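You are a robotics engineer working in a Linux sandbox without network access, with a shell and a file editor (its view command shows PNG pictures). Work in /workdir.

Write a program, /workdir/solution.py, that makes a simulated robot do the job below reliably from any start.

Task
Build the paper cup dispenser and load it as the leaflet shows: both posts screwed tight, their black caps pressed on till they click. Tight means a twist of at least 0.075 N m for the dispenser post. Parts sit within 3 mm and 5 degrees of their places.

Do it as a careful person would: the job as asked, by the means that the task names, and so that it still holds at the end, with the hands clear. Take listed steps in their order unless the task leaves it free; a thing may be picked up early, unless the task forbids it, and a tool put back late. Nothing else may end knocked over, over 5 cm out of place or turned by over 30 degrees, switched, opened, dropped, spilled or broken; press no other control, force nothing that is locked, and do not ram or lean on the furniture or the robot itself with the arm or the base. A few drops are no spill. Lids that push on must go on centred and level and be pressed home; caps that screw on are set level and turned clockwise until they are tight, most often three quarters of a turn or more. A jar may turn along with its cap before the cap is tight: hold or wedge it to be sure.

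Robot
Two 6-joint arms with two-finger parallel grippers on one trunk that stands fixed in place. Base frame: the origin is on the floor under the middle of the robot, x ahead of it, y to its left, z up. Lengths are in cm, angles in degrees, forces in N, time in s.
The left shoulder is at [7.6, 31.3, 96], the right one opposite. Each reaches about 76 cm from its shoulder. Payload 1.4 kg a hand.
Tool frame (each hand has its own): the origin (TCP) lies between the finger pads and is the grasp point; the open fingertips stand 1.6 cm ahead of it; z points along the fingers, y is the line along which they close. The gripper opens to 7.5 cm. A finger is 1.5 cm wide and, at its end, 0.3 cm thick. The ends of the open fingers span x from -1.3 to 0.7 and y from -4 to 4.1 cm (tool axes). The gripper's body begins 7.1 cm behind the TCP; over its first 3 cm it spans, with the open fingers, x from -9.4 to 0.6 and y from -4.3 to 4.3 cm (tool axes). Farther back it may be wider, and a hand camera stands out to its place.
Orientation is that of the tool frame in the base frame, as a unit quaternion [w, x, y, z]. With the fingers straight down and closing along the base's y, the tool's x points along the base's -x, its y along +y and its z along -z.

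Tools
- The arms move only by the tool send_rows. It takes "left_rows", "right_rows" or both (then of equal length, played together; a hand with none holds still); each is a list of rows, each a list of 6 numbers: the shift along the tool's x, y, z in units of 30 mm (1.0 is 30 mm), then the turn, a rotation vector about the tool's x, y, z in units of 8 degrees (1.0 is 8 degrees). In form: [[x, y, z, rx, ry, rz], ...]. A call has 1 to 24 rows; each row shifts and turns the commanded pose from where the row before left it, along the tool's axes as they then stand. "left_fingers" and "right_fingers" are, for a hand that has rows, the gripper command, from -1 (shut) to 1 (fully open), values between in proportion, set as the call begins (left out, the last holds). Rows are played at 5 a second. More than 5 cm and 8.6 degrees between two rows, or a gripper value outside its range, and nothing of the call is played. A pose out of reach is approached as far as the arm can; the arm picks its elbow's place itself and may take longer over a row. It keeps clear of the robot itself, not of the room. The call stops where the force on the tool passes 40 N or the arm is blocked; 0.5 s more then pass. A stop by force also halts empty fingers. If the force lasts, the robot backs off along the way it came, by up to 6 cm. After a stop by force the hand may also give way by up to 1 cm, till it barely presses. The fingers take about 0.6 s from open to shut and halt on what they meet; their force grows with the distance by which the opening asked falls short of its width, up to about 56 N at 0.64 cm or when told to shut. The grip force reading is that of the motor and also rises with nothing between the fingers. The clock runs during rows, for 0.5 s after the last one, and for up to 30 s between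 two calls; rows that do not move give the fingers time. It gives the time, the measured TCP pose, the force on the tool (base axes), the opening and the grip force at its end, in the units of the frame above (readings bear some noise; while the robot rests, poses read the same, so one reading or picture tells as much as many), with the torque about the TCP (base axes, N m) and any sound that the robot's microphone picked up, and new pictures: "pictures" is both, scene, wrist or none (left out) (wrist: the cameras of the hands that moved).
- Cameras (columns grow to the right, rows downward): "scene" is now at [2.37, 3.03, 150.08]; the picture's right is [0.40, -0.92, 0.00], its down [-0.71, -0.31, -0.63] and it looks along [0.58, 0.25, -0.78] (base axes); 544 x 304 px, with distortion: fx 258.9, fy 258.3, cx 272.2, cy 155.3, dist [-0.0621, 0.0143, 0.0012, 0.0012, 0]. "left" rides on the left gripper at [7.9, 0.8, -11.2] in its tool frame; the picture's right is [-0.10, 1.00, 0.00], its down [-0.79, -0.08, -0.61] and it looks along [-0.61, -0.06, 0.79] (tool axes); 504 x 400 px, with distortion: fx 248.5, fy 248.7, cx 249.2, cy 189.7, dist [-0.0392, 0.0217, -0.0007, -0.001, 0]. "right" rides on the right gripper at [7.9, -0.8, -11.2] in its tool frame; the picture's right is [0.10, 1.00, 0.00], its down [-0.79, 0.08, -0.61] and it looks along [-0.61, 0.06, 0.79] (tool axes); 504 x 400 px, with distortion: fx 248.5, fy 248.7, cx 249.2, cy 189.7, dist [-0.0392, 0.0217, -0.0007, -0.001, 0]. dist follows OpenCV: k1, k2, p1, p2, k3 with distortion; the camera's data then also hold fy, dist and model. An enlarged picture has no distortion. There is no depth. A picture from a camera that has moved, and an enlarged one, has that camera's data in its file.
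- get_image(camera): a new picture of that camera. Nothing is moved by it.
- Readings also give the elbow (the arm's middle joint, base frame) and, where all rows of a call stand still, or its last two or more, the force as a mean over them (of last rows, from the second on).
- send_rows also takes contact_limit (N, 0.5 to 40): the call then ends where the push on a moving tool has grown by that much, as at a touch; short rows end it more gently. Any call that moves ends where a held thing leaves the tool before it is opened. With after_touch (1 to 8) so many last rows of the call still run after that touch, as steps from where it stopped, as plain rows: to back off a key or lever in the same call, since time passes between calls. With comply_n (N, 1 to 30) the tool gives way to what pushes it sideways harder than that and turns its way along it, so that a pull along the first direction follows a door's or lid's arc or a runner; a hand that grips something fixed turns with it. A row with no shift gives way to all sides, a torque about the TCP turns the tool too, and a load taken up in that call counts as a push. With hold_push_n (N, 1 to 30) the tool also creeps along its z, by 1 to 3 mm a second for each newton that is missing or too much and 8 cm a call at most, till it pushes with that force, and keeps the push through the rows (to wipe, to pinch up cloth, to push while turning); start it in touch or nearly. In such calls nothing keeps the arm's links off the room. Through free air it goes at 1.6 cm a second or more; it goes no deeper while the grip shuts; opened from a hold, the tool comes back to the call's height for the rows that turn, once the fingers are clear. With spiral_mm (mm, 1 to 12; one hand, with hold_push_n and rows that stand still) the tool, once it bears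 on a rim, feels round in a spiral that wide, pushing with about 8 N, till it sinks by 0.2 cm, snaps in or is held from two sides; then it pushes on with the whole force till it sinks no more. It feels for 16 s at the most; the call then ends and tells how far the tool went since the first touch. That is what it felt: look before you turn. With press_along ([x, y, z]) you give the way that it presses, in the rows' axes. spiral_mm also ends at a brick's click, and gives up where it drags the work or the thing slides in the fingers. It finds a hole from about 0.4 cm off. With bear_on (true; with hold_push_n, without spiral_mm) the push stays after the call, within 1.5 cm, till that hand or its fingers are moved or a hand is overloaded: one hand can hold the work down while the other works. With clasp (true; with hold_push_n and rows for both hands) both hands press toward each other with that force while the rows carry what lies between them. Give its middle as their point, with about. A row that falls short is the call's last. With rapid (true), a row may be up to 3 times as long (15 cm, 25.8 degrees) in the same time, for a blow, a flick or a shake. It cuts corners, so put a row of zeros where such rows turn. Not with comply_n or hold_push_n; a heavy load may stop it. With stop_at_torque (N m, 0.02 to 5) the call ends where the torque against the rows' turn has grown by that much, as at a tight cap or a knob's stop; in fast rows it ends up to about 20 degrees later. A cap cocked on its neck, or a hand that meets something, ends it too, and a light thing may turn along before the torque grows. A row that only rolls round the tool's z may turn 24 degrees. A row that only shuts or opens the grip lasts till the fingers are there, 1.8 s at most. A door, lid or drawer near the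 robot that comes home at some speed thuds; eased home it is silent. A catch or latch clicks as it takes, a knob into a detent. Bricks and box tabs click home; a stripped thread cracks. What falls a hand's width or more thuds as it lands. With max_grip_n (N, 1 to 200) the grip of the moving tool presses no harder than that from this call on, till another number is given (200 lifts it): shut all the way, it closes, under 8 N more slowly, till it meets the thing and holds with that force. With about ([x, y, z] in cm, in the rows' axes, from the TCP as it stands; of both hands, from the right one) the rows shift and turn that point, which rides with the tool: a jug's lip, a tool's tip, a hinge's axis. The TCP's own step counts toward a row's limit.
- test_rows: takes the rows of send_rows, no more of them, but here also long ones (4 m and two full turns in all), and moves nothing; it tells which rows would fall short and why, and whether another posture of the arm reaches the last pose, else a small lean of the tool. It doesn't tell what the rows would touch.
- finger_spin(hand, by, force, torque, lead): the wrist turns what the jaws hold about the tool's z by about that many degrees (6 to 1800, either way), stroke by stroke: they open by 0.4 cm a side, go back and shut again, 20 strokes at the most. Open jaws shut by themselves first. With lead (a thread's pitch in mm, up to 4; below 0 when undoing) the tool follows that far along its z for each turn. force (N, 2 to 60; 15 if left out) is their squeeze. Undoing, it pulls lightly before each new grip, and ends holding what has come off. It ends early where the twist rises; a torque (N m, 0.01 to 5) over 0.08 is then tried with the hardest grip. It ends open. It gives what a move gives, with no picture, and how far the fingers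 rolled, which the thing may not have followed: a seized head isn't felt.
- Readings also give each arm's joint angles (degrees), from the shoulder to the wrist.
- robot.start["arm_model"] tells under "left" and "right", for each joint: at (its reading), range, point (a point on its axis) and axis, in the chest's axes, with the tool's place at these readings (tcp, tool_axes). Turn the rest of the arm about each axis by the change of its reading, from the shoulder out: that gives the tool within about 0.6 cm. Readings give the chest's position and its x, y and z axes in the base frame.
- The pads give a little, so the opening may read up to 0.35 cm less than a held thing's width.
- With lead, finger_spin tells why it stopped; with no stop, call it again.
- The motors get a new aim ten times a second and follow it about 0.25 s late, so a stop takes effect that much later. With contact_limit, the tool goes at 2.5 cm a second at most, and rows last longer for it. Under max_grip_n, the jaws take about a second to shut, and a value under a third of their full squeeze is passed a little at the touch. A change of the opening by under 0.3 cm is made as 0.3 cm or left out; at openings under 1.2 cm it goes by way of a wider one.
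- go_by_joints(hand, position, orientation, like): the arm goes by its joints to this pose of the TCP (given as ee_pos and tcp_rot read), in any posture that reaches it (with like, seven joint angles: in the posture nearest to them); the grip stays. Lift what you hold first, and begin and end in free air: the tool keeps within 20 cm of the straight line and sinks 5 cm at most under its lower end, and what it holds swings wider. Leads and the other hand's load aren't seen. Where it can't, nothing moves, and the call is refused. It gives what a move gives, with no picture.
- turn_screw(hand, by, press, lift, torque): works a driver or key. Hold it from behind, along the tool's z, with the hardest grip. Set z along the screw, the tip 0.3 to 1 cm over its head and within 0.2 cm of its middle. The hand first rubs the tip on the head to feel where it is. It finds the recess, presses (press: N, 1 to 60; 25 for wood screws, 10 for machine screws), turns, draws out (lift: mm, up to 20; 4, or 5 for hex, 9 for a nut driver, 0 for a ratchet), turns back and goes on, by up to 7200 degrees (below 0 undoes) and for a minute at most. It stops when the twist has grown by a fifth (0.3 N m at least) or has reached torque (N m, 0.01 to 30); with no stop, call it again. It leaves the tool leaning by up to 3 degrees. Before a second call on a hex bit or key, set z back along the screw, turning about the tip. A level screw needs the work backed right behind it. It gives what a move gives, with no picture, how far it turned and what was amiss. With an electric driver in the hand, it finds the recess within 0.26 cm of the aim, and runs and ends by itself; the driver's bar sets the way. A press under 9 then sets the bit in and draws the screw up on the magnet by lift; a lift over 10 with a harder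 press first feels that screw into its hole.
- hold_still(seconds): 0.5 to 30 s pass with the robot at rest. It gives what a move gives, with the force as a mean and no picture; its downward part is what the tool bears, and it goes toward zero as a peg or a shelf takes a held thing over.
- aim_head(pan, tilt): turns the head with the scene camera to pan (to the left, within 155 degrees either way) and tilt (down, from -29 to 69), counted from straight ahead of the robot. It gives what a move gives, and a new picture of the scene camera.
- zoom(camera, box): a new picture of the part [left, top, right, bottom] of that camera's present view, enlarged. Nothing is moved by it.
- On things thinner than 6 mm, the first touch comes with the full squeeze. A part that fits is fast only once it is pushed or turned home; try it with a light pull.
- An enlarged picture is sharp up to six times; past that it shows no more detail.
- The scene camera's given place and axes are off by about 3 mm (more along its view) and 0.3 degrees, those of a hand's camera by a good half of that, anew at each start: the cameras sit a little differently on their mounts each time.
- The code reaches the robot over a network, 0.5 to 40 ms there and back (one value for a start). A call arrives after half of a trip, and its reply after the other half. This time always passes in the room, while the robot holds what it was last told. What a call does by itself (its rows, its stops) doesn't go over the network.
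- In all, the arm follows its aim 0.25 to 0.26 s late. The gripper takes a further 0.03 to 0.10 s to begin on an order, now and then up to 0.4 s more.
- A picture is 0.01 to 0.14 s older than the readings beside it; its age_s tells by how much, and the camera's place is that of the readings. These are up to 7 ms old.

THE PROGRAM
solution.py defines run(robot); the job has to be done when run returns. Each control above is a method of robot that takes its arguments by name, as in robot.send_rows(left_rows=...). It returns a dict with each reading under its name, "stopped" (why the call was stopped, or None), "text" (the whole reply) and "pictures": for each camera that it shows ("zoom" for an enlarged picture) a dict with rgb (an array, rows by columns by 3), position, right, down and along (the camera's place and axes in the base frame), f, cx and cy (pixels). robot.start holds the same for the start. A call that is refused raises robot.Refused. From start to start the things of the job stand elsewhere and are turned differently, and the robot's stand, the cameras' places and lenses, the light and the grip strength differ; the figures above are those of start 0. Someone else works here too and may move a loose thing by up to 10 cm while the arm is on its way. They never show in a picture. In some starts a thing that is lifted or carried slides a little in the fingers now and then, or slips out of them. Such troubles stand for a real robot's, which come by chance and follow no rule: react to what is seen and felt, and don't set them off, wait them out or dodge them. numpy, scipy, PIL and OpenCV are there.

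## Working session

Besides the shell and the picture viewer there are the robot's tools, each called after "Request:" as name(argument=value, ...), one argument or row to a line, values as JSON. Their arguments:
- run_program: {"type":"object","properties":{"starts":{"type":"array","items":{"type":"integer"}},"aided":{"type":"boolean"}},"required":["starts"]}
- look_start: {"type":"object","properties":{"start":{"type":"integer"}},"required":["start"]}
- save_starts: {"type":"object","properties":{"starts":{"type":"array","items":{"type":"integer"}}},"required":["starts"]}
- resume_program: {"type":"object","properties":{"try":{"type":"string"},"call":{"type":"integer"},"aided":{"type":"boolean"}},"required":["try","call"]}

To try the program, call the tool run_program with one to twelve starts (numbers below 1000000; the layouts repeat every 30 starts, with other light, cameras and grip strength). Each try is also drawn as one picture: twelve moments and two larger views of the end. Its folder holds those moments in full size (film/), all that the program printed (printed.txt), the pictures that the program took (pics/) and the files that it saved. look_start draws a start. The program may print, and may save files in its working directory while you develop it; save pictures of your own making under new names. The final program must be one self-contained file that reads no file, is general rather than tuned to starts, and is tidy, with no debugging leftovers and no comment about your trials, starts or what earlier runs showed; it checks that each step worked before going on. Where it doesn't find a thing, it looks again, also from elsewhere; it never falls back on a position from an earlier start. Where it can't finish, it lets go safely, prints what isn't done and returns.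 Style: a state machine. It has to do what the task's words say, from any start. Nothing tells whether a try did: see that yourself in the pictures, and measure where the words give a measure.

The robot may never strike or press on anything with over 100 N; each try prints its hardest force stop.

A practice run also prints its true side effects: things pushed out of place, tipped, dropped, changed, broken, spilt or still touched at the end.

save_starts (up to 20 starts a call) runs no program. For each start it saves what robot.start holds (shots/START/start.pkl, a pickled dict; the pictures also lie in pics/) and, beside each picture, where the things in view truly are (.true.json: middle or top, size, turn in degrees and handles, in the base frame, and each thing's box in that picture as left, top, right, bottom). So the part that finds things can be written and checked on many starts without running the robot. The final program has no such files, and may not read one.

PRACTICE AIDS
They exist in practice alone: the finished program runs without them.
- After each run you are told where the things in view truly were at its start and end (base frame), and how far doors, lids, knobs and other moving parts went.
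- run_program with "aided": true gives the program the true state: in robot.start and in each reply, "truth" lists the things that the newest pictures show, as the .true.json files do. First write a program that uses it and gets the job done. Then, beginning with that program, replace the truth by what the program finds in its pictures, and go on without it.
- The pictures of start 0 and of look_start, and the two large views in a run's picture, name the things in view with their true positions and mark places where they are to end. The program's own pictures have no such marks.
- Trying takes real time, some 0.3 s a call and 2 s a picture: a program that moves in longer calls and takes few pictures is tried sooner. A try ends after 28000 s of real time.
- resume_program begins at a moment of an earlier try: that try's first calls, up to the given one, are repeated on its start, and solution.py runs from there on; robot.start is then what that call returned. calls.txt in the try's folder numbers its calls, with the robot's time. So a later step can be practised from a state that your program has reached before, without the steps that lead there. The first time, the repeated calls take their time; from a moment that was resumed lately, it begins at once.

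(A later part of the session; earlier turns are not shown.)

```bash
cd /workdir; cat src/45_arm.py src/50_planner.py
```

```text
# ---------------------------------------------------------------- the arms

FULL_OPENING = 7.5
JOINT_SIGN = {'left': vec(-1, 1, 1, 1, 1, 1), 'right': vec(1, 1, 1, 1, -1, -1)}
FRICTION = vec(0.19, 0.62, 0.35, 0.2, 0.3, 0.3)  # degrees by which a moving joint trails its aim
SCATTER = vec(0.035, 0.12, 0.25, 0.07, 0.07, 0.08)
CLOSE = vec(0.04, 0.04, 0.25, 0.9, 0.9, 0.9)  # slack in place and in turn, along and about the base's axes
LEVER = np.radians(vec(42, 45, 35, 24, 17, 10))  # how far a degree of each joint moves the hand
CAMERA_MOUNT = {side: pose((7.9, 0.8 * sign, -11.27), turn_y(-37.6) @ turn_x(3.45 * sign) @ turn_z(90 + 4.45 * sign))
                for side, sign in (('left', 1), ('right', -1))}


FINGER = np.array([(1.6, 0, 0.17), (-1.2, -2.8, 0.66), (-4.5, -8.3, 2.0), (-6.3, -9, 2.6), (-7.3, -9, 2.3)])  # z, least x, thickness


def finger_shape(sign):
    sections = [[(x, sign * y, z) for x in (back, 0.7) for y in (0, thickness)] for z, back, thickness in FINGER]
    return [Hull(sections[0] + sections[1]), Hull(sum(sections[1:], []))]


def finger_balls():
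    balls = []
    for z in (1.6, 1.1, 0.6, 0, -0.6, -1.2, -1.9, -2.7, -3.6, -4.5, -5.4, -6.3):
        back, thickness = (np.interp(-z, -FINGER[:, 0], FINGER[:, k]) for k in (1, 2))
        count = 2 + int((0.7 - back) / (0.7 if z > -2 else 1.0))
        balls += [(x, y, z, 0) for x in np.linspace(back, 0.7, count) for y in (0, thickness)]
    return np.array(balls)


def hand_balls(sign):
    """Spheres, with some margin, round the palm, the gripper's motor, the camera and its bar."""
    palm = [(x, y, -7.2, 0.85) for x in np.linspace(-8.9, 0.2, 9) for y in np.linspace(-3.8, 3.8, 8)]
    rim = [(x, y, z, r) for x, y, z, r in np.add(palm, (0, 0, -1.1, 0)) if abs(y) > 3.7 or abs(x + 4.35) > 4.5]
    motor = [(-4.4, 0, z, 3.4) for z in np.arange(-10.5, -21, -2)]
    bar = [(x, sign * 0.06 * (x + 4.4), -12.3, 0.85) for x in np.arange(-1, 8, 0.9)]
    return np.array(palm + rim + motor + bar + [(8.9, sign * y, -12.1, 1.8) for y in (0.2, 1.4)])


def limb_balls(side, q):
    """Spheres round the wrist and the forearm."""
    _, points, axes = linkage(side, q)
    elbow, wrist, cross = points[:, 2], points[:, 3], points[:, 4]
    balls = [(cross - 4.5 * axes[:, 4], 3.6), (cross - 7.5 * axes[:, 4], 3.8), ((cross + wrist) / 2, 4.5)]
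    balls += [(wrist + share * (elbow - wrist), 5.5) for share in np.linspace(0, 1, 6)]
    return np.stack([np.c_[middle, np.full(len(q), radius)] for middle, radius in balls], 1)


FINGER_BALLS = finger_balls()


class Arm:
    """One arm. Poses given to it and read from it are true ones, as far as they are known."""

    def __init__(self, link, side):
        self.link, self.side = link, side
        self.hand = Hand(side, link.belief)
        self.camera = Body(side + ' camera', CAMERA_MOUNT[side].copy(), parent=self.hand)
        link.belief.reset(self.camera, (0.15, 0.15, 0.2, 0.2, 0.2, 0.2))
        self.fingers = [Body('finger', pose(), finger_shape(sign), self.hand) for sign in (-1, 1)]
        self.hand_balls = hand_balls(JOINT_SIGN[side][4])
        self.body = Body(side + ' arm', pose())
        self.aim, self.lead, self.bias = None, np.zeros(6), np.zeros(6)
        self.held = None

    @property
    def pose(self):
        return self.hand.local

    @property
    def q(self):
        return self.hand.q

    def take_readings(self, reply):
        self.opening, self.force = reply[self.side + '_gripper_width'], vec(*reply[self.side + '_wrist_force'])
        self.squeeze = reply[self.side + '_grasp_force']
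        q = (vec(*reply[self.side + '_joint angles'])[[0, 1, 3, 4, 5, 6]] - (0, 0, 0, 0, 90, 0)) * JOINT_SIGN[self.side]
        tool, points, axes = linkage(self.side, q)
        shifts = tool[:3, :3] @ screws(tool, points, axes)[:3]
        miss = reply[self.side + '_ee_pos'] - tool[:3, 3]
        self.hand.follow(q + shifts.T @ np.linalg.solve(shifts @ shifts.T + 0.01 * np.eye(3), miss))
        if self.aim is None:
            self.forget_aim()
        for finger, sign in zip(self.fingers, (-1, 1)):
            finger.local = pose((0, sign * self.opening / 2, 0))
        balls = self.balls(joints_for(self.side, self.pose[None]), self.opening)[0]
        self.body.shape = [Balls(balls[balls[:, 3] > 1]), Balls(np.maximum(balls[balls[:, 3] <= 1][::3], (-np.inf,) * 3 + (0.9,)))]

    def balls(self, q, opening, load=None):
        """Spheres round the arm and its load at each of some postures."""
        finger = FINGER_BALLS + (0, opening / 2, 0, 0)
        local = [finger, finger * (1, -1, 1, 1), self.hand_balls]
        if load is not None:
            local.append(np.c_[load, np.full(len(load), 0.1)])
        local, tool = np.vstack(local), forward(self.side, q)
        middles = local[:, :3] @ tool[:, :3, :3].transpose(0, 2, 1) + tool[:, None, :3, 3]
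        radii = np.broadcast_to(local[:, 3:], middles.shape[:2] + (1,))
        return np.concatenate([np.concatenate([middles, radii], -1), limb_balls(self.side, q)], 1)

    def command(self, aims, **options):
        """Sends the motors' aim through a list of joint angles."""
        rows, last = [], forward(self.side, self.aim)
        for goal in forward(self.side, np.array(aims)):
            count = math.ceil(max(np.divide(gap(last, goal), (4.9, 8.4)).max(), 1e-6))
            for target in [blend(last, goal, (k + 1) / count) for k in range(count)]:
                rows.append((untwist(inverse(last) @ target) / (3, 3, 3, 8, 8, 8)).tolist())
                last = target
        self.aim = aims[-1]
        for first in range(0, len(rows), 24):
            reply = self.link.call('send_rows', **{self.side + '_rows': rows[first:first + 24]}, **options)
            if reply['stopped']:
                self.forget_aim()
                break
        return reply

    def forget_aim(self):
        self.aim, self.lead = self.q + self.bias, np.zeros(6)

    def run(self, path, free=True, **options):
        """Moves through a list of joint angles, leading each joint by its friction."""
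        before, aims = self.q, []
        for q in path:
            moving = np.abs(q - before) > 0.03
            self.lead = np.where(moving, np.sign(q - before) * FRICTION, self.lead)
            aims.append(q + self.bias + self.lead)
            before = q
        reply = self.command(aims, **options)
        if free and not reply['stopped']:
            self.bias = self.bias + 0.6 * np.clip(path[-1] - self.q, -0.8, 0.8)
        return reply

    def line(self, target, step=3.5, turn_step=7.5, **options):
        """Moves the hand straight to a pose."""
        count = math.ceil(max(np.divide(gap(self.pose, target), (step, turn_step)).max(), 1e-6))
        return self.run([self.hand.joints(blend(self.pose, target, (k + 1) / count)) for k in range(count)], **options)

    def best_nudge(self, target, point, slack):
        """The joint steps that promise most, given that every joint that moves adds some scatter."""
        tool, points, axes = linkage(self.side, self.q)
        here = apply(self.pose, point)
        effect = np.c_[np.radians(np.cross(axes, here - points)), axes].T / slack[:, None]
        miss = np.r_[apply(target, point) - here, rotvec(target[:3, :3] @ self.pose[:3, :3].T)] / slack
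        best, least = None, miss @ miss
        for chosen in itertools.product((False, True), repeat=6):
            if any(chosen):
                columns = effect[:, list(chosen)]
                steps = np.linalg.solve(columns.T @ columns + 0.3 * np.eye(sum(chosen)), columns.T @ miss)
                cost = norm(miss - columns @ steps) ** 2 + norm(columns * SCATTER[list(chosen)]) ** 2
                if cost < least:
                    best, least = np.zeros(6), cost
                    best[list(chosen)] = steps
        return best, norm(miss)

    def nudge(self, steps):
        moving = steps != 0
        reverse = moving & (np.sign(steps) != np.sign(self.lead))
        self.lead = np.where(moving, np.sign(steps) * FRICTION, self.lead)
        change = 0.9 * steps + reverse * self.lead * 1.4
        self.command([self.aim + change * share for share in (0.7, 1)])

    def settle(self, target, point=(0, 0, 0), slack=CLOSE, tries=8):
        """Nudges the joints until a point of the hand is within some slack of where the target has it."""
        for _ in range(tries):
            steps, miss = self.best_nudge(target, point, slack)
            if steps is None or miss < 1:
                return True
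            self.nudge(steps)
            self.bias = np.where(steps != 0, np.clip(self.aim - self.q - self.lead, self.bias - 0.2, self.bias + 0.2), self.bias)
        return False

    def lower(self, target, point, slack=CLOSE, step=0.3, stall=3):
        """Sinks in small steps, keeping a point over its target, until it is there or held up. Gives the height left."""
        heights = []
        while len(heights) < 40:
            heights.append(-self.miss(target, point)[2])
            if heights[-1] < 0.05 or (len(heights) > stall and heights[-1 - stall] - heights[-1] < 0.12):
                break
            steps, _ = self.best_nudge(raised(target, heights[-1] - step), point, slack * (1.5, 1.5, 0.4, 1, 1, 1))
            if steps is not None:
                self.nudge(steps)
        return heights[-1]

    def follow(self, q, room):
        """Moves along a route, the more slowly the less room there is."""
        q = np.vstack([joints_for(self.side, self.pose), q])
        strides = norm(np.diff(q, axis=0) * LEVER, axis=1)
        left = np.cumsum(strides[::-1])[::-1]
        pace = np.minimum(np.clip(1 + 1.6 * ndimage.minimum_filter1d(room, 3), 1, 4.5), 1.2 + 0.6 * left)
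        time = np.r_[0, np.cumsum(np.maximum(strides / pace, np.abs(np.diff(q, axis=0)).max(1) / 7.5))]
        moments = np.linspace(0, time[-1], math.ceil(time[-1] + 1e-6) + 1)[1:]
        tools = forward(self.side, np.stack([np.interp(moments, time, joint) for joint in q.T], 1))
        return self.run([self.hand.joints(tool) for tool in tools])

    def miss(self, target, point=(0, 0, 0)):
        return apply(target, point) - apply(self.pose, point)

    def open(self, width, **options):
        order = float(np.clip(2 * width / FULL_OPENING - 1, -1, 1))
        return self.link.call('send_rows', **{self.side + '_rows': [[0] * 6], self.side + '_fingers': order}, **options)

    def grip(self, force):
        self.open(0, max_grip_n=force)

    @property
    def load(self):
        """Points on the part in hand, in the tool's axes."""
        return None if self.held is None else apply(self.held.local, self.held.kind.skin)


class Link:
    """The robot, with the newest readings handed on to the arms."""

    def __init__(self, robot):
        self.robot, self.belief = robot, Belief()
        self.arms = {side: Arm(self, side) for side in ARM_BASE}
        self.lenses = dict(robot.start['pictures'])
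        self.head = Body('scene camera', camera_pose(self.lenses['scene']))
        self.belief.reset(self.head, (0.3, 0.3, 0.45, 0.3, 0.3, 0.3))
        self.hand_on(robot.start)

    def call(self, name, **arguments):
        reply = getattr(self.robot, name)(**arguments)
        self.hand_on(reply)
        return reply

    def hand_on(self, reply):
        if 'left_ee_pos' in reply:
            for arm in self.arms.values():
                arm.take_readings(reply)

    def camera(self, name):
        return self.head if name == 'scene' else self.arms[name].camera

    def picture(self, name, points=None, border=1.0):
        """A picture from a camera: the whole view, or enlarged to some points and a border round them."""
        lens, camera = self.lenses[name], self.camera(name)
        full = vec(*lens['rgb'].shape[1::-1])
        middle, size = full / 2, full
        if points is not None:
            local = apply(inverse(camera.pose), points)
            flat = local[:, :2] / np.maximum(local[:, 2:], 2)
            square = np.minimum((flat ** 2).sum(1, keepdims=True), 2)
            pixels = flat * (1 + lens['dist'][0] * square + lens['dist'][1] * square ** 2) * lens['f']
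            pixels = np.clip(pixels + (lens['cx'], lens['cy']), 0, full)
            span = np.ptp(pixels, axis=0) + 2 * border * lens['f'] / max(local[:, 2].mean(), 2)
            size = full * np.clip((span / full).max(), 1 / 6, 1)
            middle = np.clip((pixels.min(0) + pixels.max(0)) / 2, size / 2, full - size / 2)
        reply = self.call('zoom', camera=name, box=np.r_[middle - size / 2, middle + size / 2].tolist())
        blockers = [body for arm in self.arms.values() for body in [arm.hand] + arm.fingers]
        blockers += [arm.body for side, arm in self.arms.items() if side != name]
        return Picture(reply['pictures']['zoom'], camera, blockers)


def camera_pose(data):
    u, _, v = np.linalg.svd(np.stack([data['right'], data['down'], data['along']], 1))
    return pose(data['position'], u @ v)
# ---------------------------------------------------------------- planning

Transfer = collections.namedtuple('Transfer', 'cost arm grasp pick place')


def upright_path(tool, heights):
    """Poses straight above some tool poses, stacked along a new first axis."""
    out = np.repeat(tool[None], len(heights), 0)
    out[..., 2, 3] += np.reshape(heights, (-1,) + (1,) * (tool.ndim - 2))
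    return out


def posture_cost(q):
    """Grows toward the joints' limits, and a little with a twisted wrist."""
    return (np.maximum(14 - joint_room(q), 0) / 9) ** 2 + (q[..., 4] / 70) ** 2 + (q[..., 5] / 130) ** 2


def crowding_cost(room):
    return np.where(room < 0.1, np.inf, 1.5 * np.maximum(1 - room / 0.8, 0) ** 2)


class Planner:
    """Finds grasps and ways that keep the arms clear of everything known."""

    def __init__(self, arms, things):
        self.arms, self.things = arms, things

    def room(self, arm, q, opening, load=None, skip=()):
        """The least distance from the arm, and from the points of its load, to anything else, at each of some postures."""
        if len(q) > 400:
            return np.concatenate([self.room(arm, q[k:k + 400], opening, load, skip) for k in range(0, len(q), 400)])
        balls = arm.balls(q, opening, load).reshape(-1, 4)
        points, radii = np.ascontiguousarray(balls[:, :3].T), balls[:, 3]
        least = np.minimum(points[2] - TABLE - radii, 3.0)
        bodies = [t for t in self.things if t not in skip and t.parent is not arm.hand]
        for body in bodies + [other.body for other in self.arms.values() if other is not arm]:
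            corners = body.corners()
            near = np.flatnonzero(points[2] - radii < corners[:, 2].max() + 3)
            for axis in (1, 0):
                span = corners[:, axis]
                near = near[np.abs(points[axis, near] - span.mean()) - radii[near] < np.ptp(span) / 2 + 3]
            if len(near):
                least[near] = np.minimum(least[near], body.distance(balls[near, :3]) - radii[near])
        return least.reshape(len(q), -1).min(1)

    def path_cost(self, arm, paths, opening, skip=()):
        """The cost of each of some short paths, given as tool poses stacked by step and then by path."""
        q = joints_for(arm.side, paths)
        cost = np.where(joint_room(q).min(0) > 4, posture_cost(q).max(0), np.inf)
        room = np.full(len(cost), 3.0)
        for step in q:
            alive = np.flatnonzero(np.isfinite(cost) & (room >= 0.1))
            if len(alive):
                room[alive] = np.minimum(room[alive], self.room(arm, step[alive], opening, skip=skip))
        return cost + crowding_cost(room)

    def pick_costs(self, arm, part, tools, opening):
        """The cost of reaching in to each tool pose and of lifting the part from there."""
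        cost = self.path_cost(arm, np.stack([tools @ pose((0, 0, -back)) for back in (0, 2, 4.5)]), opening)
        lifted = joints_for(arm.side, upright_path(tools, [3])[0])
        return np.where(joint_room(lifted) > 4, cost, np.inf)

    def place_costs(self, arm, part, tools, grasp, drop):
        """The cost of lowering the part by drop to each tool pose, of letting go and of drawing back."""
        down = upright_path(tools, np.linspace(0, drop, 2 + int(drop / 3)))
        cost = self.path_cost(arm, down, grasp.width, [part])
        alive = np.isfinite(cost)
        if alive.any():
            away = np.stack([tools[alive] @ pose((0, 0, -back)) for back in (0, 2, 4.5)])
            cost[alive] = np.maximum(cost[alive], self.path_cost(arm, away, release_opening(grasp), [part]))
        return cost

    def transfer(self, part, targets, drop, arms=None, extra=lambda grasp: 0):
        """The best way to take a part and lower it by drop to one of some poses, or None."""
        kind, options, best = part.kind, [], None
        starts = np.array([part.pose @ side @ turned for side in kind.sides for turned in kind.turns])
        ends = np.array([target @ turned for target in targets for turned in kind.turns])
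        for arm, grasp in itertools.product(arms or self.arms.values(), kind.grasps):
            floors = [reach_costs(arm, places @ grasp.tool, rise) for places, rise in ((starts, 3), (ends, drop))]
            options.append((grasp.cost + extra(grasp) + floors[0].min() + floors[1].min(), arm, grasp, floors))
        for floor, arm, grasp, (to_pick, to_place) in sorted(options, key=lambda option: option[0]):
            if floor >= (best.cost if best else np.inf):
                break
            picks, places = starts[np.isfinite(to_pick)], ends[np.isfinite(to_place)]
            pick_costs = self.pick_costs(arm, part, picks @ grasp.tool, grasp.opening)
            if floor - to_pick.min() + pick_costs.min() >= (best.cost if best else np.inf):
                continue
            place_costs = self.place_costs(arm, part, places @ grasp.tool, grasp, drop)
            cost = grasp.cost + extra(grasp) + pick_costs.min() + place_costs.min()
            if cost < (best.cost if best else np.inf):
                best = Transfer(cost, arm, grasp, inverse(part.pose) @ picks[pick_costs.argmin()], places[place_costs.argmin()])
        return best

    def lookout(self, arm, points, across=None):
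        """Tool poses, best first, from which the arm's camera sees some points, if it can across a direction."""
        middle, tools, sights = points.mean(0), [], []
        gaze = unit(vec(-0.3, 0, 1))
        for bearing, tilt, distance in itertools.product(range(-120, 121, 12), (25, 40, 55), (22, 27, 33, 40)):
            axes = tool_pose((0, 0, 0), bearing, tilt)[:3, :3]
            tools.append(pose(middle - axes @ (gaze * distance + CAMERA_MOUNT[arm.side][:3, 3]), axes))
            parallel = 0 if across is None else (unit(across * (1, 1, 0)) @ heading(bearing)) ** 2
            sights.append(2.5 * parallel + distance / 15 + (55 - tilt) / 50)
        q = joints_for(arm.side, np.array(tools))
        costs = np.where(joint_room(q) > 6, sights + 0.4 * posture_cost(q), np.inf)
        order = np.argsort(costs)[:min(np.isfinite(costs).sum(), 60)]
        order = order[self.room(arm, q[order], FULL_OPENING) > 2.5] if len(order) else order
        screens = [b for other in self.arms.values() if other is not arm for b in [other.body] + other.fingers]
        for k in order:
            eye = apply(tools[k], CAMERA_MOUNT[arm.side][:3, 3])
            costs[k] += 3 * np.any([body.hides(points, eye, 0) for body in screens], 0).mean()
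        return [tools[k] for k in sorted(order, key=costs.__getitem__)]

    def route(self, arm, goal, opening, load=None):
        """Postures that lead from the present one to the goal, each with the room that it has, or None."""
        ends = joints_for(arm.side, np.array([arm.pose, goal]))
        end_room, end_places = self.room(arm, ends, opening, load), forward(arm.side, ends)[:, :3, 3]
        for margin in (1.8, 0.9, 0.4):
            def needed(q):
                away = cdist(forward(arm.side, q)[:, :3, 3], end_places)
                return np.minimum((end_room - 0.25 * np.abs(end_room) - 0.05 + 0.05 * margin * away).min(1), margin)

            nodes = via_postures(arm.side, ends)
            nodes = np.vstack([ends, nodes[self.room(arm, nodes, opening, load) > needed(nodes)]])
            lengths, edges = cdist(nodes * LEVER, nodes * LEVER) + 3, {}
            for _ in range(150):
                total, before = dijkstra(lengths, indices=0, return_predecessors=True)
                if not np.isfinite(total[1]):
                    break
                chain = [1]
                while chain[0]:
                    chain.insert(0, before[chain[0]])
                for a, b in zip(chain, chain[1:]):
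                    if (a, b) not in edges:
                        q = np.linspace(nodes[a], nodes[b], int(lengths[a, b] / 1.2))[1:]
                        room = self.room(arm, q, opening, load)
                        if (room < needed(q)).any():
                            lengths[a, b] = lengths[b, a] = np.inf
                            break
                        edges[a, b] = np.c_[q, room]
                else:
                    steps = np.vstack([edges[edge] for edge in zip(chain, chain[1:])])
                    return steps[:, :6], steps[:, 6]
        return None


def release_opening(grasp):
    return min(grasp.width + 1.2, FULL_OPENING)


def reach_costs(arm, tools, rise):
    q = joints_for(arm.side, upright_path(tools, [0, rise]))
    return np.where(joint_room(q).min(0) > 4, posture_cost(q).max(0), np.inf)


def via_postures(side, ends):
    """Postures to pass through: ways out from both ends, and others high up between them."""
    rng, tools = np.random.default_rng(0), []
    for tool in forward(side, ends):
        inward = unit((ARM_BASE[side] - tool[:3, 3]) * (1, 1, 0))
        ways = [UP, -tool[:3, 2], unit(UP + inward)] + [turn_z(angle) @ inward for angle in (-50, -25, 0, 25, 50)]
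        tools += [shifted(tool, way * length) for way in ways for length in (4, 8, 14)]
    first, last = forward(side, ends)
    for share in np.linspace(0, 1, 40):
        q = ends[0] + share * (ends[1] - ends[0])
        place = ARM_BASE[side] * (1, 1, 0) + rng.uniform(26, 46) * heading(q[0] + rng.normal(0, 8)) + UP * rng.uniform(90, 112)
        tools.append(pose(place, forward(side, q)[:3, :3]))
    q = joints_for(side, np.array(tools))
    return q[joint_room(q) > 4]
```

```bash
cd /workdir; cat dev/skills.py dev/lab.py dev/view.py dev/rec.py dev/plantest.py; ls runs; ls runs/015_start13 runs/015_start13/* | head -60
```

```text
class Worker:
    def __init__(self,link,W):
        self.link,self.W,self.arms,self.belief=link,W,link.arms,link.belief
        self.things=list(W.values()); self.foot=W['foot']; self.planner=Planner(link.arms,self.things)
    def other(self,arm): return self.arms['left' if arm.side=='right' else 'right']
    def look(self,views,keep=None,show=()):
        pics=[self.link.picture(n,p) for n,p in views]
        F=self.belief.fit(pics,self.things); m=[F.match(p) for p in show]; self.belief.accept(F)
        if keep:
            for p in pics: SHOTS.append(1); cv2.imwrite('shot%02d_%s.png'%(len(SHOTS),keep),draw(p,self.things)[...,::-1])
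        return ' '.join('%s %.2f/%d'%(p.name,*x) for p,x in zip(show,m))
    def travel(self,arm,T):
        r=self.planner.route(arm,T,arm.opening,arm.load); assert r is not None,'no route'
        rep=arm.follow(*r); assert not rep['stopped'],rep['stopped']
    def park(self,arm): self.travel(arm,tool_pose((26,42*JOINT_SIGN[arm.side][4],98),25*JOINT_SIGN[arm.side][4],0))
    def pick(self,part,plan):
        arm,g=plan.arm,plan.grasp; tool=lambda back=0:part.pose@plan.pick@g.tool@pose((0,0,-back))
        self.park(self.other(arm)); arm.open(g.opening); self.travel(arm,tool(4.5))
        print(' pre',self.look([(arm.side,None),(arm.side,part.corners())],show=[part]))
        arm.line(tool(1.8),step=1.5); self.look([(arm.side,part.corners())])
        arm.line(tool(),step=1); arm.settle(tool(),slack=vec(.08,.08,.12,1.2,1.2,1.2),tries=5); miss=arm.miss(tool())
        arm.grip(part.kind.force); print(' grip',g.width,arm.opening,arm.squeeze,miss)
        part.put(part.pose@plan.pick,arm.hand); arm.held=part; self.belief.reset(part,(0.12,0.12,0.12,2,2,0 if part.kind.round else 2))
        arm.line(raised(arm.pose,3),step=1); before=part.local.copy()
        print(' held',self.look([(arm.side,part.corners())],keep='held',show=[part]),untwist(inverse(before)@part.local),arm.opening)
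    def hover(self,part,plan,helper=True):
        arm,k=plan.arm,part.kind; loc=inverse(self.foot.pose)@plan.place
        self.target=lambda z:self.foot.pose@pose((*loc[:2,3],z),loc[:3,:3])@inverse(part.local)
        self.travel(arm,self.target(k.meets+1.5))
        self.zone=zone=np.vstack([part.corners((-2.5,min(k.height,3)))]); h=self.other(arm)
        self.views=[(arm.side,zone),('scene',zone)]
        self.belief.loosen(part,(0.15,0.15,0.15,2,2,0))
        self.look([(arm.side,None)]); self.look(self.views); p0=part.position.copy()
        if helper:
            T=self.planner.lookout(h,zone,part.position-arm.camera.position)
            if T:
                h.open(7.5); self.travel(h,T[0]); self.look([(h.side,None)]); self.views.append((h.side,zone)); 
        self.slack=CLOSE*(1,1,1,1,1,6 if k.round else 0.4)
        arm.line(self.target(k.meets+0.45),step=1)
        for i in range(3):
            ok=arm.settle(self.target(k.meets+0.35),part.local[:3,3],self.slack); m0=self.rel(part)
            s=self.look(self.views,keep=part.name.split()[0] if i==0 else None,show=[part]); m=self.rel(part)
            print(' hover',ok,s,m,'seen-pred',m-m0,np.sqrt(np.diag(self.belief.doubt(part,self.foot,part.position))))
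            if norm((m[:2]-loc[:2,3]))<0.07: break
    def rel(self,part):
        T=inverse(self.foot.pose)@part.pose; return np.r_[T[:3,3],lean(T),0 if part.kind.round else wrap(azimuth(T[:3,0]),180)]
    def truth(self,key):
        R=self.link.robot; R.get_image(camera='scene'); f=[t for t in R.truth if 'foot' in t['name']]
        return [(apply(inverse(self.foot.pose),t['centre']).round(1).tolist(),t['tilt']) for t in R.truth if key in t['name'] and norm(vec(*t['centre'][:2])-self.foot.position[:2])<9]
    def release(self,part,plan,z=None):
        arm=plan.arm; arm.open(release_opening(plan.grasp)); arm.held=None
        T=inverse(self.foot.pose)@plan.place; part.put(self.foot.pose@pose((*T[:2,3],z or part.kind.seat),T[:3,:3]),self.foot); self.belief.reset(part,(0.04,0.04,0.05,0.3,0.3,0))
        arm.forget_aim(); arm.line(arm.pose@pose((0,0,-4.5)),step=1.2)
    def plan(self,part,x=0):
        k=part.kind; t=self.planner.transfer(part,[self.foot.pose@pose((x*np.sign(self.foot.pose[1,0])*5.2,0,k.released))],k.meets-k.released+1.5)
        print(part.name,t.arm.side,'%.1f'%t.cost,t.grasp.width,'tilt %.0f'%angle_between(t.grasp.tool[:3,2],-UP)); return t
import sys,glob; sys.path.insert(0,'/workdir/dev')
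from view import *
import base as B
from rec import *
import os,importlib
_src='\n\n'.join(open(f).read() for f in sorted(glob.glob('/workdir/src/*.py')))
if not os.path.exists('/workdir/dev/core.py') or open('/workdir/dev/core.py').read()!=_src: open('/workdir/dev/core.py','w').write(_src)
from core import *
np.set_printoptions(precision=2,suppress=True,linewidth=170)
KEY={'foot':FOOT,'blue':BLUE_PLATE,'white':WHITE_PLATE,'collar':COLLAR,'tube':TUBE,'cup stack':CUPS,'lid':LID,'dispenser post':POST,'cap':CAP,'board':BOARD}
def bodies(truth):
    out=[]
    for t in truth:
        k=[v for a,v in KEY.items() if a in t['name']]
        if not k: continue
        k=k[-1]; Rm=turn_z(t['yaw'])@turn_x(t['tilt'])
        out.append(Part(k,pose([*t['centre'][:2],t['foot_top_z'][0]],Rm) if t['tilt']<3 else pose(t['centre'],Rm)@pose((0,0,-k.height/2))))
    return out
def draw(pic,parts,others=(),sc=1,gam=0.7):
    im=cv2.resize((255*(pic.rgb/255.)**gam).astype(np.uint8),None,fx=sc,fy=sc,interpolation=cv2.INTER_CUBIC)
    for b in parts:
        o=Outline(pic,b,list(parts)+list(others),pitch=5)
        for u in (o.pixels+0.5)*sc-0.5: cv2.circle(im,(int(round(u[0])),int(round(u[1]))),0 if sc<2 else 1,(255,40,40),-1)
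    return im
def world(link,truth,spread=0.06):
    bs=bodies(truth); W={}
    for b in sorted(bs,key=lambda b:-b.position[1]):
        n=b.name+('L' if b.name+'L' not in W else 'R') if b.name in('post','cap','board') else b.name.split()[0]
        W[n]=b; link.belief.reset(b,(spread,spread,0.02,0.05,0.05,0.5 if b.name in('foot','blue plate','white plate','board') else 0))
    return W
def corners(b,z=None):
    lo=np.min([s.low for s in b.shape],0); hi=np.max([s.high for s in b.shape],0)
    if z: lo[2],hi[2]=z
    return apply(b.pose,list(itertools.product(*zip(lo,hi))))
SHOTS=[]
def see(link,views,parts,others=(),keep=None):
    pics=[link.picture(n,p) for n,p in views]
    F=link.belief.fit(pics,parts,others); m=[F.match(p) for p in parts]; link.belief.accept(F)
    if keep is not None:
        for p in pics: SHOTS.append(draw(p,parts,others)); cv2.imwrite('shot%02d_%s.png'%(len(SHOTS),keep),SHOTS[-1][...,::-1])
    return ' '.join('%s %.2f/%d'%(p.name,*x) for p,x in zip(parts,m) if x[1])
def truth_of(R,key,near=None):
    R.get_image(camera='scene'); ts=[t for t in R.truth if key in t['name']]
    return [(t['centre'],t['yaw'],t['tilt'],t['foot_top_z']) for t in ts]

def checkpoint(R,name,link,*objs):
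    robot,link.robot=link.robot,None
    pickle.dump((link,objs),open('ck_%s.pkl'%name,'wb')); link.robot=robot; print('checkpoint',name,'call',len(R.log))
def restore(R,run,name):
    link,objs=pickle.load(open(glob.glob('/workdir/runs/%03d_*/ck_%s.pkl'%(run,name))[0],'rb')); link.robot=R
    return (link,*objs)
def run(robot):
    R=Rec(robot)
    try: go(R)
    finally: R.save()
def trace(run,side,first,last=10**6):
    L=load(run); Q=lambda r:(vec(*r[side+'_joint angles'])[[0,1,3,4,5,6]]-(0,0,0,0,90,0))*JOINT_SIGN[side]; C=forward(side,Q(L['start']))
    for i,e in enumerate(L['log']):
        rows=e['args'].get(side+'_rows',[])
        for r in rows: C=C@twist(np.array(r)*(3,3,3,8,8,8))
        if first<=i<=last:
            if rows: print(i,len(rows),joints_for(side,C),Q(e['reply']),e['reply'][side+'_ee_pos'],e['reply'][side+'_wrist_force'],*extra(e['reply']))
            elif e['name']!='zoom': print(i,e['name'])
import sys,pickle,glob,cv2,numpy as np
def load(run): return pickle.load(open(glob.glob(f'/workdir/runs/{int(run):03d}_*/log.pkl')[0],'rb'))
def pics(L,pred=lambda t:True):
    return [(i,e['tag'],p) for i,e in enumerate(L['log']) for c,p in e['reply'].get('pictures',{}).items() if pred(e['tag'])]
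def mont(ims,out='/workdir/m.png',cols=3,sc=1,labels=None):
    ims=[cv2.resize(i,None,fx=sc,fy=sc,interpolation=cv2.INTER_CUBIC if sc>1 else cv2.INTER_AREA) for i in ims]
    H=max(i.shape[0] for i in ims);W=max(i.shape[1] for i in ims); M=np.zeros((H*((len(ims)+cols-1)//cols),W*cols,3),np.uint8)
    for k,i in enumerate(ims):
        M[H*(k//cols):H*(k//cols)+i.shape[0],W*(k%cols):W*(k%cols)+i.shape[1]]=i
        if labels: cv2.putText(M,str(labels[k]),(W*(k%cols)+3,H*(k//cols)+14),0,0.5,(255,255,0),1)
    cv2.imwrite(out,M[...,::-1])
def plot(series,size=(400,280),title='',lines=False,equal=False):
    W,H=size; im=np.full((H,W,3),255,np.uint8); cols=[(200,0,0),(0,0,220),(0,150,0),(200,120,0),(150,0,150),(0,150,150),(0,0,0)]
    A=np.vstack([np.c_[x,y] for x,y in series]); lo,hi=A.min(0),A.max(0); sp=np.maximum(hi-lo,1e-6)
    if equal: s=max(sp[0]/W,sp[1]/H); mid=(lo+hi)/2; sp=np.array([W,H])*s; lo=mid-sp/2; hi=mid+sp/2
    lo=lo-0.06*sp; sp=sp*1.12; P=lambda x,y:(int((x-lo[0])/sp[0]*W),int(H-(y-lo[1])/sp[1]*H))
    for ax in (0,1):
        st=10**np.floor(np.log10(sp[ax]/3)); st*=5 if sp[ax]/st>18 else 2 if sp[ax]/st>8 else 1
        for v in np.arange(np.ceil(lo[ax]/st),(lo[ax]+sp[ax])/st)*st:
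            a,b=(P(v,lo[1]),P(v,lo[1]+sp[1])) if ax==0 else (P(lo[0],v),P(lo[0]+sp[0],v))
            cv2.line(im,a,b,(120,)*3 if abs(v)<1e-9 else (225,)*3); cv2.putText(im,'%g'%round(v,4),(a[0]+2,a[1]-3),0,0.35,(60,60,60))
    for k,(x,y) in enumerate(series):
        p=[P(a,b) for a,b in zip(x,y)]
        for i,u in enumerate(p):
            cv2.circle(im,u,2,cols[k%7],-1)
            if lines and i: cv2.line(im,p[i-1],u,cols[k%7])
    cv2.putText(im,title,(40,14),0,0.45,(0,0,0)); cv2.rectangle(im,(0,0),(W-1,H-1),(0,0,0)); return im
def shots(run,cols=3,sc=1,pat='*'):
    fs=sorted(glob.glob('/workdir/runs/%03d_*/shot%s.png'%(run,pat))); mont([cv2.imread(f)[...,::-1] for f in fs],cols=cols,sc=sc,labels=[f.split('/')[-1][4:-4] for f in fs])
import pickle,time
class Rec:
    def __init__(s,robot): s.robot=robot; s.start=robot.start; s.Refused=robot.Refused; s.log=[]; s.tag=''; s.truth=robot.start.get('truth'); s.last=robot.start; s.t0=time.time()
    def __getattr__(s,name):
        def f(**k):
            r=getattr(s.robot,name)(**k)
            if 'time_s' in r: s.last=r
            if r.get('truth'): s.truth=r['truth']
            s.log.append(dict(name=name,tag=s.tag,args=k,reply=r,state={a:b for a,b in s.last.items() if a not in('pictures','truth')}))
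            return r
        return f
    def save(s,**k): pickle.dump(dict(start=s.start,log=s.log,**k),open('log.pkl','wb')); print('calls',len(s.log),'real',round(time.time()-s.t0))
def extra(r):
    known=('left_ee','right_ee','left_tcp','right_tcp','left_wrist','right_wrist','left_torque','right_torque','left_grip','right_grip','left_grasp','right_grasp','left_joint','right_joint','left_elbow','right_elbow','chest','head pan','time_s','left joints allow','right joints allow','left_mean','right_mean')
    return [l for l in r['text'].split('\n') if not l.startswith(known)]
exec(open('/workdir/dev/lab.py').read())
LAY=pickle.load(open('/workdir/dev/layouts.pkl','rb'))
class Fake: pass
for s in (map(int,sys.argv[1:]) if sys.argv[1:] else range(30)):
    f=Fake(); f.start=pickle.load(open(f'/workdir/shots/{s}/start.pkl','rb')); link=Link(f); W=world(link,LAY[s])
    for n in('post','board'):
        if n+'R' not in W: W[n+'R']=Part(W[n+'L'].kind,shifted(W[n+'L'].pose,(0,-64 if n=='post' else -50,0)))
    for a in link.arms.values(): a.body.shape=[Balls(np.array([[0,0,0,1.]]))]
    P=Planner(link.arms,list(W.values())); foot=W['foot']; sg=np.sign(foot.pose[1,0]); out=[]; t0=time.time()
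    for n,x in (('postL',1),('postR',-1),('blue',0),('collar',0),('tube',0),('white',0),('capL',1),('capR',-1),('cups',0),('lid',0)):
        if n not in W: out.append(n+':?'); continue
        p=W[n]; k=p.kind; T=foot.pose@pose((x*sg*5.2,0,k.released))
        t=P.transfer(p,[T],k.meets-k.released+1.5)
        if t:
            th=angle_between(t.grasp.tool[:3,2],-UP)*np.sign(t.grasp.tool[0,2])
            out.append('%s:%s%.1f/%d'%(n[:4],t.arm.side[0],t.cost,th))
        else: out.append(n[:4]+':NONE')
        p.put(foot.pose@pose((x*sg*5.2,0,k.seat-(0.4 if k is POST else 0))),foot)
    print(s,foot.position[:2].round(),' '.join(out),'%.0fs'%(time.time()-t0),flush=True)
003_start0
004_start13
005_start13
006_start13
007_start13
008_start13
009_start13
010_start13
011_start13
012_start13
013_start13
014_start13
015_start13
runs/015_start13/calls.txt
runs/015_start13/ck_posts.pkl
runs/015_start13/film.png
runs/015_start13/log.pkl
runs/015_start13/printed.txt
runs/015_start13/shot01_held.png
runs/015_start13/shot02_post.png
runs/015_start13/shot03_post.png
runs/015_start13/shot04_post.png
runs/015_start13/shot05_held.png
runs/015_start13/shot06_post.png
runs/015_start13/shot07_post.png
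runs/015_start13/solution.py

runs/015_start13:
calls.txt
ck_posts.pkl
film
film.png
log.pkl
pics
printed.txt
shot01_held.png
shot02_post.png
shot03_post.png
shot04_post.png
shot05_held.png
shot06_post.png
shot07_post.png
solution.py

runs/015_start13/film:
00_0s.png
01_13s.png
02_20s.png
03_32s.png
04_46s.png
05_51s.png
06_61s.png
07_64s.png
08_76s.png
09_88s.png
10_93s.png
11_100s.png

runs/015_start13/pics:
000_left.json
000_left.png
000_right.json
000_right.png
000_scene.json
000_scene.png
003_zoom.json
003_zoom.png
006_zoom.json
006_zoom.png
008_zoom.json
008_zoom.png
011_zoom.json
011_zoom.png
```

View /workdir/runs/015_start13/film.png

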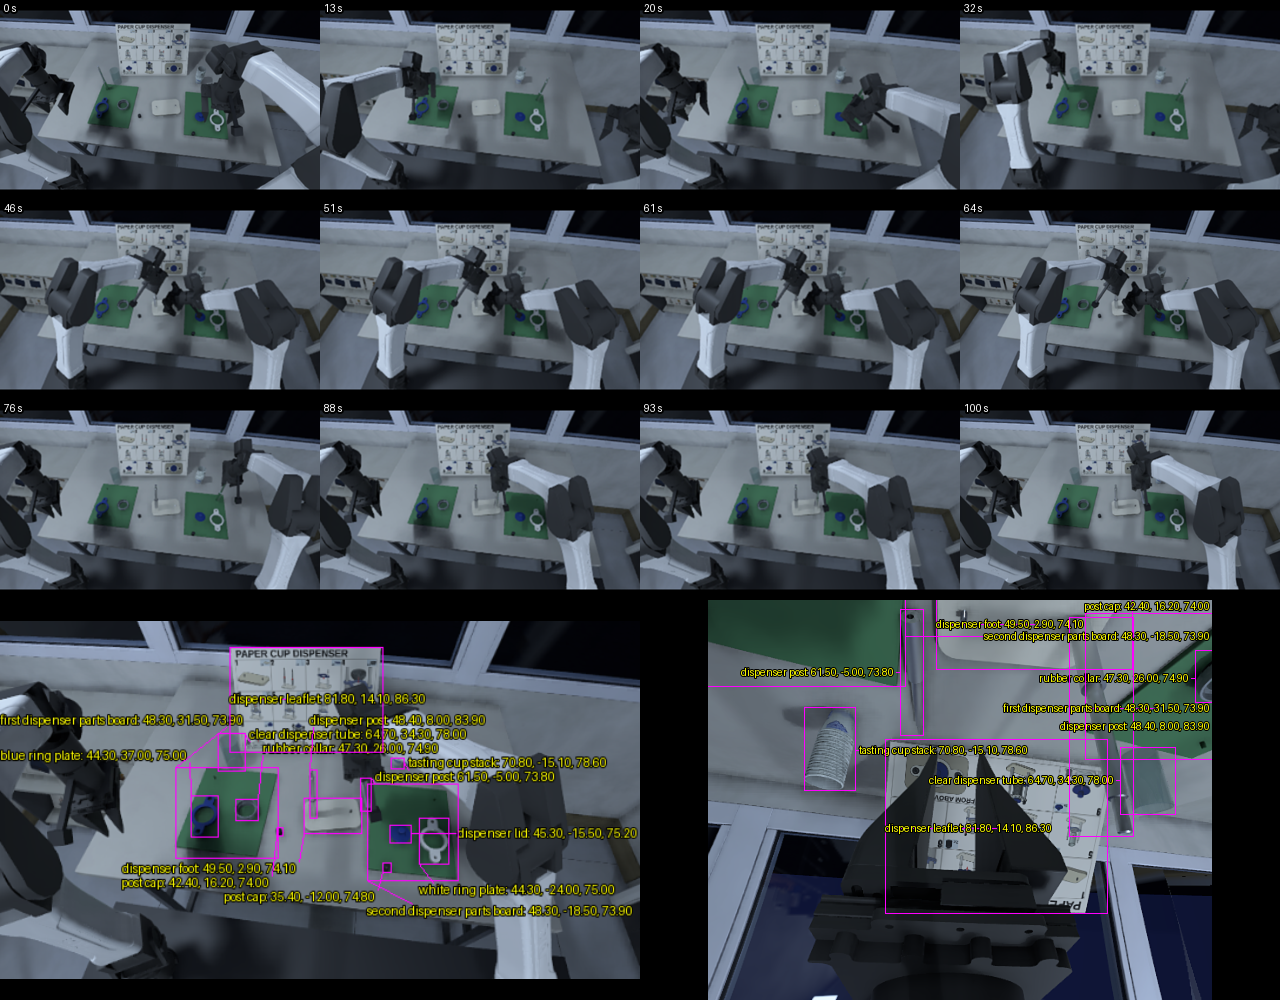

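```bash
cd /workdir; cat runs/015_start13/printed.txt; cat shots/13/pics/000_scene.true.json 2>/dev/null | head -c 5000; ls shots/13 shots/13/*
```

```text
post left 0.1 1.2 tilt 28
 pre post 0.50/259
 grip 1.2 1.11 30.5 [-0.06  0.01  0.02]
 held post 0.61/81 [-0.05 -0.   -0.04  1.15  1.99  0.  ] 1.11
 hover False post 0.66/333 [-5.22  0.09  2.81  0.38  0.  ] seen-pred [-0.07  0.02  0.01  0.28  0.  ] [0.02 0.02 0.02]
 hover True post 0.66/334 [-5.2   0.04  2.73  0.5   0.  ] seen-pred [0.01 0.04 0.02 0.17 0.  ] [0.02 0.02 0.02]
 lowered 0.5406032128003488 [-5.16  0.04  1.64  0.37  0.  ] [([-5.3, 0.0, 10.9], 0)]
post right 0.2 1.2 tilt 28
 pre post 0.47/261
 grip 1.2 1.1 33.5 [-0.02 -0.04  0.02]
 held post 0.58/84 [ 0.04 -0.01 -0.06  0.19  1.43 -0.  ] 1.09
 hover True post 0.66/256 [ 5.26 -0.05  2.66  0.43  0.  ] seen-pred [ 0.07 -0.03  0.    0.    0.  ] [0.04 0.02 0.06]
 hover True post 0.65/261 [5.22 0.01 2.52 0.13 0.  ] seen-pred [ 0.01  0.02  0.03 -0.05  0.  ] [0.05 0.02 0.06]
 lowered 1.348887562305677 [5.15 0.27 2.45 0.54 0.  ] [([-5.3, 0.0, 10.9], 0), ([5.2, 0.0, 11.8], 2)]
checkpoint posts call 102
calls 102 real 147
{"time_s": 0.0, "things": [{"name": "dispenser foot", "centre": [49.5, 2.9, 74.1], "size": [15.2, 9.6, 2.3], "yaw": -78.0, "tilt": 0, "foot_top_z": [73.0, 75.3], "box": [258, 150, 307, 180]}, {"name": "blue ring plate", "centre": [44.3, 37.0, 75.0], "size": [13.0, 7.2, 0.8], "yaw": 0.0, "tilt": 0, "foot_top_z": [74.6, 75.4], "box": [162, 148, 185, 183]}, {"name": "rubber collar", "centre": [47.3, 26.0, 74.9], "size": [6.1, 6.1, 2.2], "yaw": -90.0, "tilt": 0, "foot_top_z": [73.8, 76.0], "box": [200, 151, 219, 169]}, {"name": "clear dispenser tube", "centre": [64.7, 34.3, 78.0], "size": [5.5, 5.5, 10.0], "yaw": -90.0, "tilt": 0, "foot_top_z": [73.0, 83.0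], "box": [185, 95, 208, 127]}, {"name": "white ring plate", "centre": [44.3, -24.0, 75.0], "size": [13.0, 7.2, 0.8], "yaw": 0.0, "tilt": 0, "foot_top_z": [74.6, 75.4], "box": [356, 167, 381, 206]}, {"name": "tasting cup stack", "centre": [70.8, -15.1, 78.6], "size": [4.9, 4.9, 11.2], "yaw": 122.0, "tilt": 0, "foot_top_z": [73.0, 84.2], "box": [332, 94, 351, 125]}, {"name": "dispenser lid", "centre": [45.3, -15.5, 75.2], "size": [5.5, 5.5, 2.8], "yaw": 104.0, "tilt": 0, "foot_top_z": [73.8, 76.6], "box": [331, 173, 347, 188]}, {"name": "dispenser post", "centre": [57.8, 38.5, 83.1], "size": [1.8, 1.8, 18.6], "yaw": -90.0, "tilt": 0, "foot_top_z": [73.8, 92.4], "box": [165, 94, 186, 135]}, {"name": "dispenser post", "centre": [57.8, -25.5, 83.1], "size": [1.8, 1.8, 18.6], "yaw": -90.0, "tilt": 0, "foot_top_z": [73.8, 92.4]}, {"name": "post cap", "centre": [42.4, 16.2, 74.0], "size": [1.7, 1.7, 2.0], "yaw": -153.0, "tilt": 0, "foot_top_z": [73.0, 75.0], "box": [235, 175, 240, 182]}, {"name": "post cap", "centre": [35.4, -12.0, 74.8], "size": [1.7, 1.7, 2.0], "yaw": 56.0, "tilt": 0, "foot_top_z": [73.8, 75.8], "box": [325, 205, 332, 213]}, {"name": "first dispenser parts board", "centre": [48.3, 31.5, 73.9], "size": [22.0, 27.0, 1.9], "yaw": -90.0, "tilt": 0, "foot_top_z": [73.0, 74.9], "box": [149, 124, 236, 201]}, {"name": "second dispenser parts board", "centre": [48.3, -18.5, 73.9], "size": [22.0, 27.0, 1.9], "yaw": -90.0, "tilt": 0, "foot_top_z": [73.0, 74.9], "box": [312, 138, 389, 220]}]}shots/13/start.pkl

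shots/13:
pics
start.pkl

shots/13/pics:
000_left.json
000_left.png
000_left.true.json
000_right.json
000_right.png
000_right.true.json
000_scene.json
000_scene.png
000_scene.true.json
```

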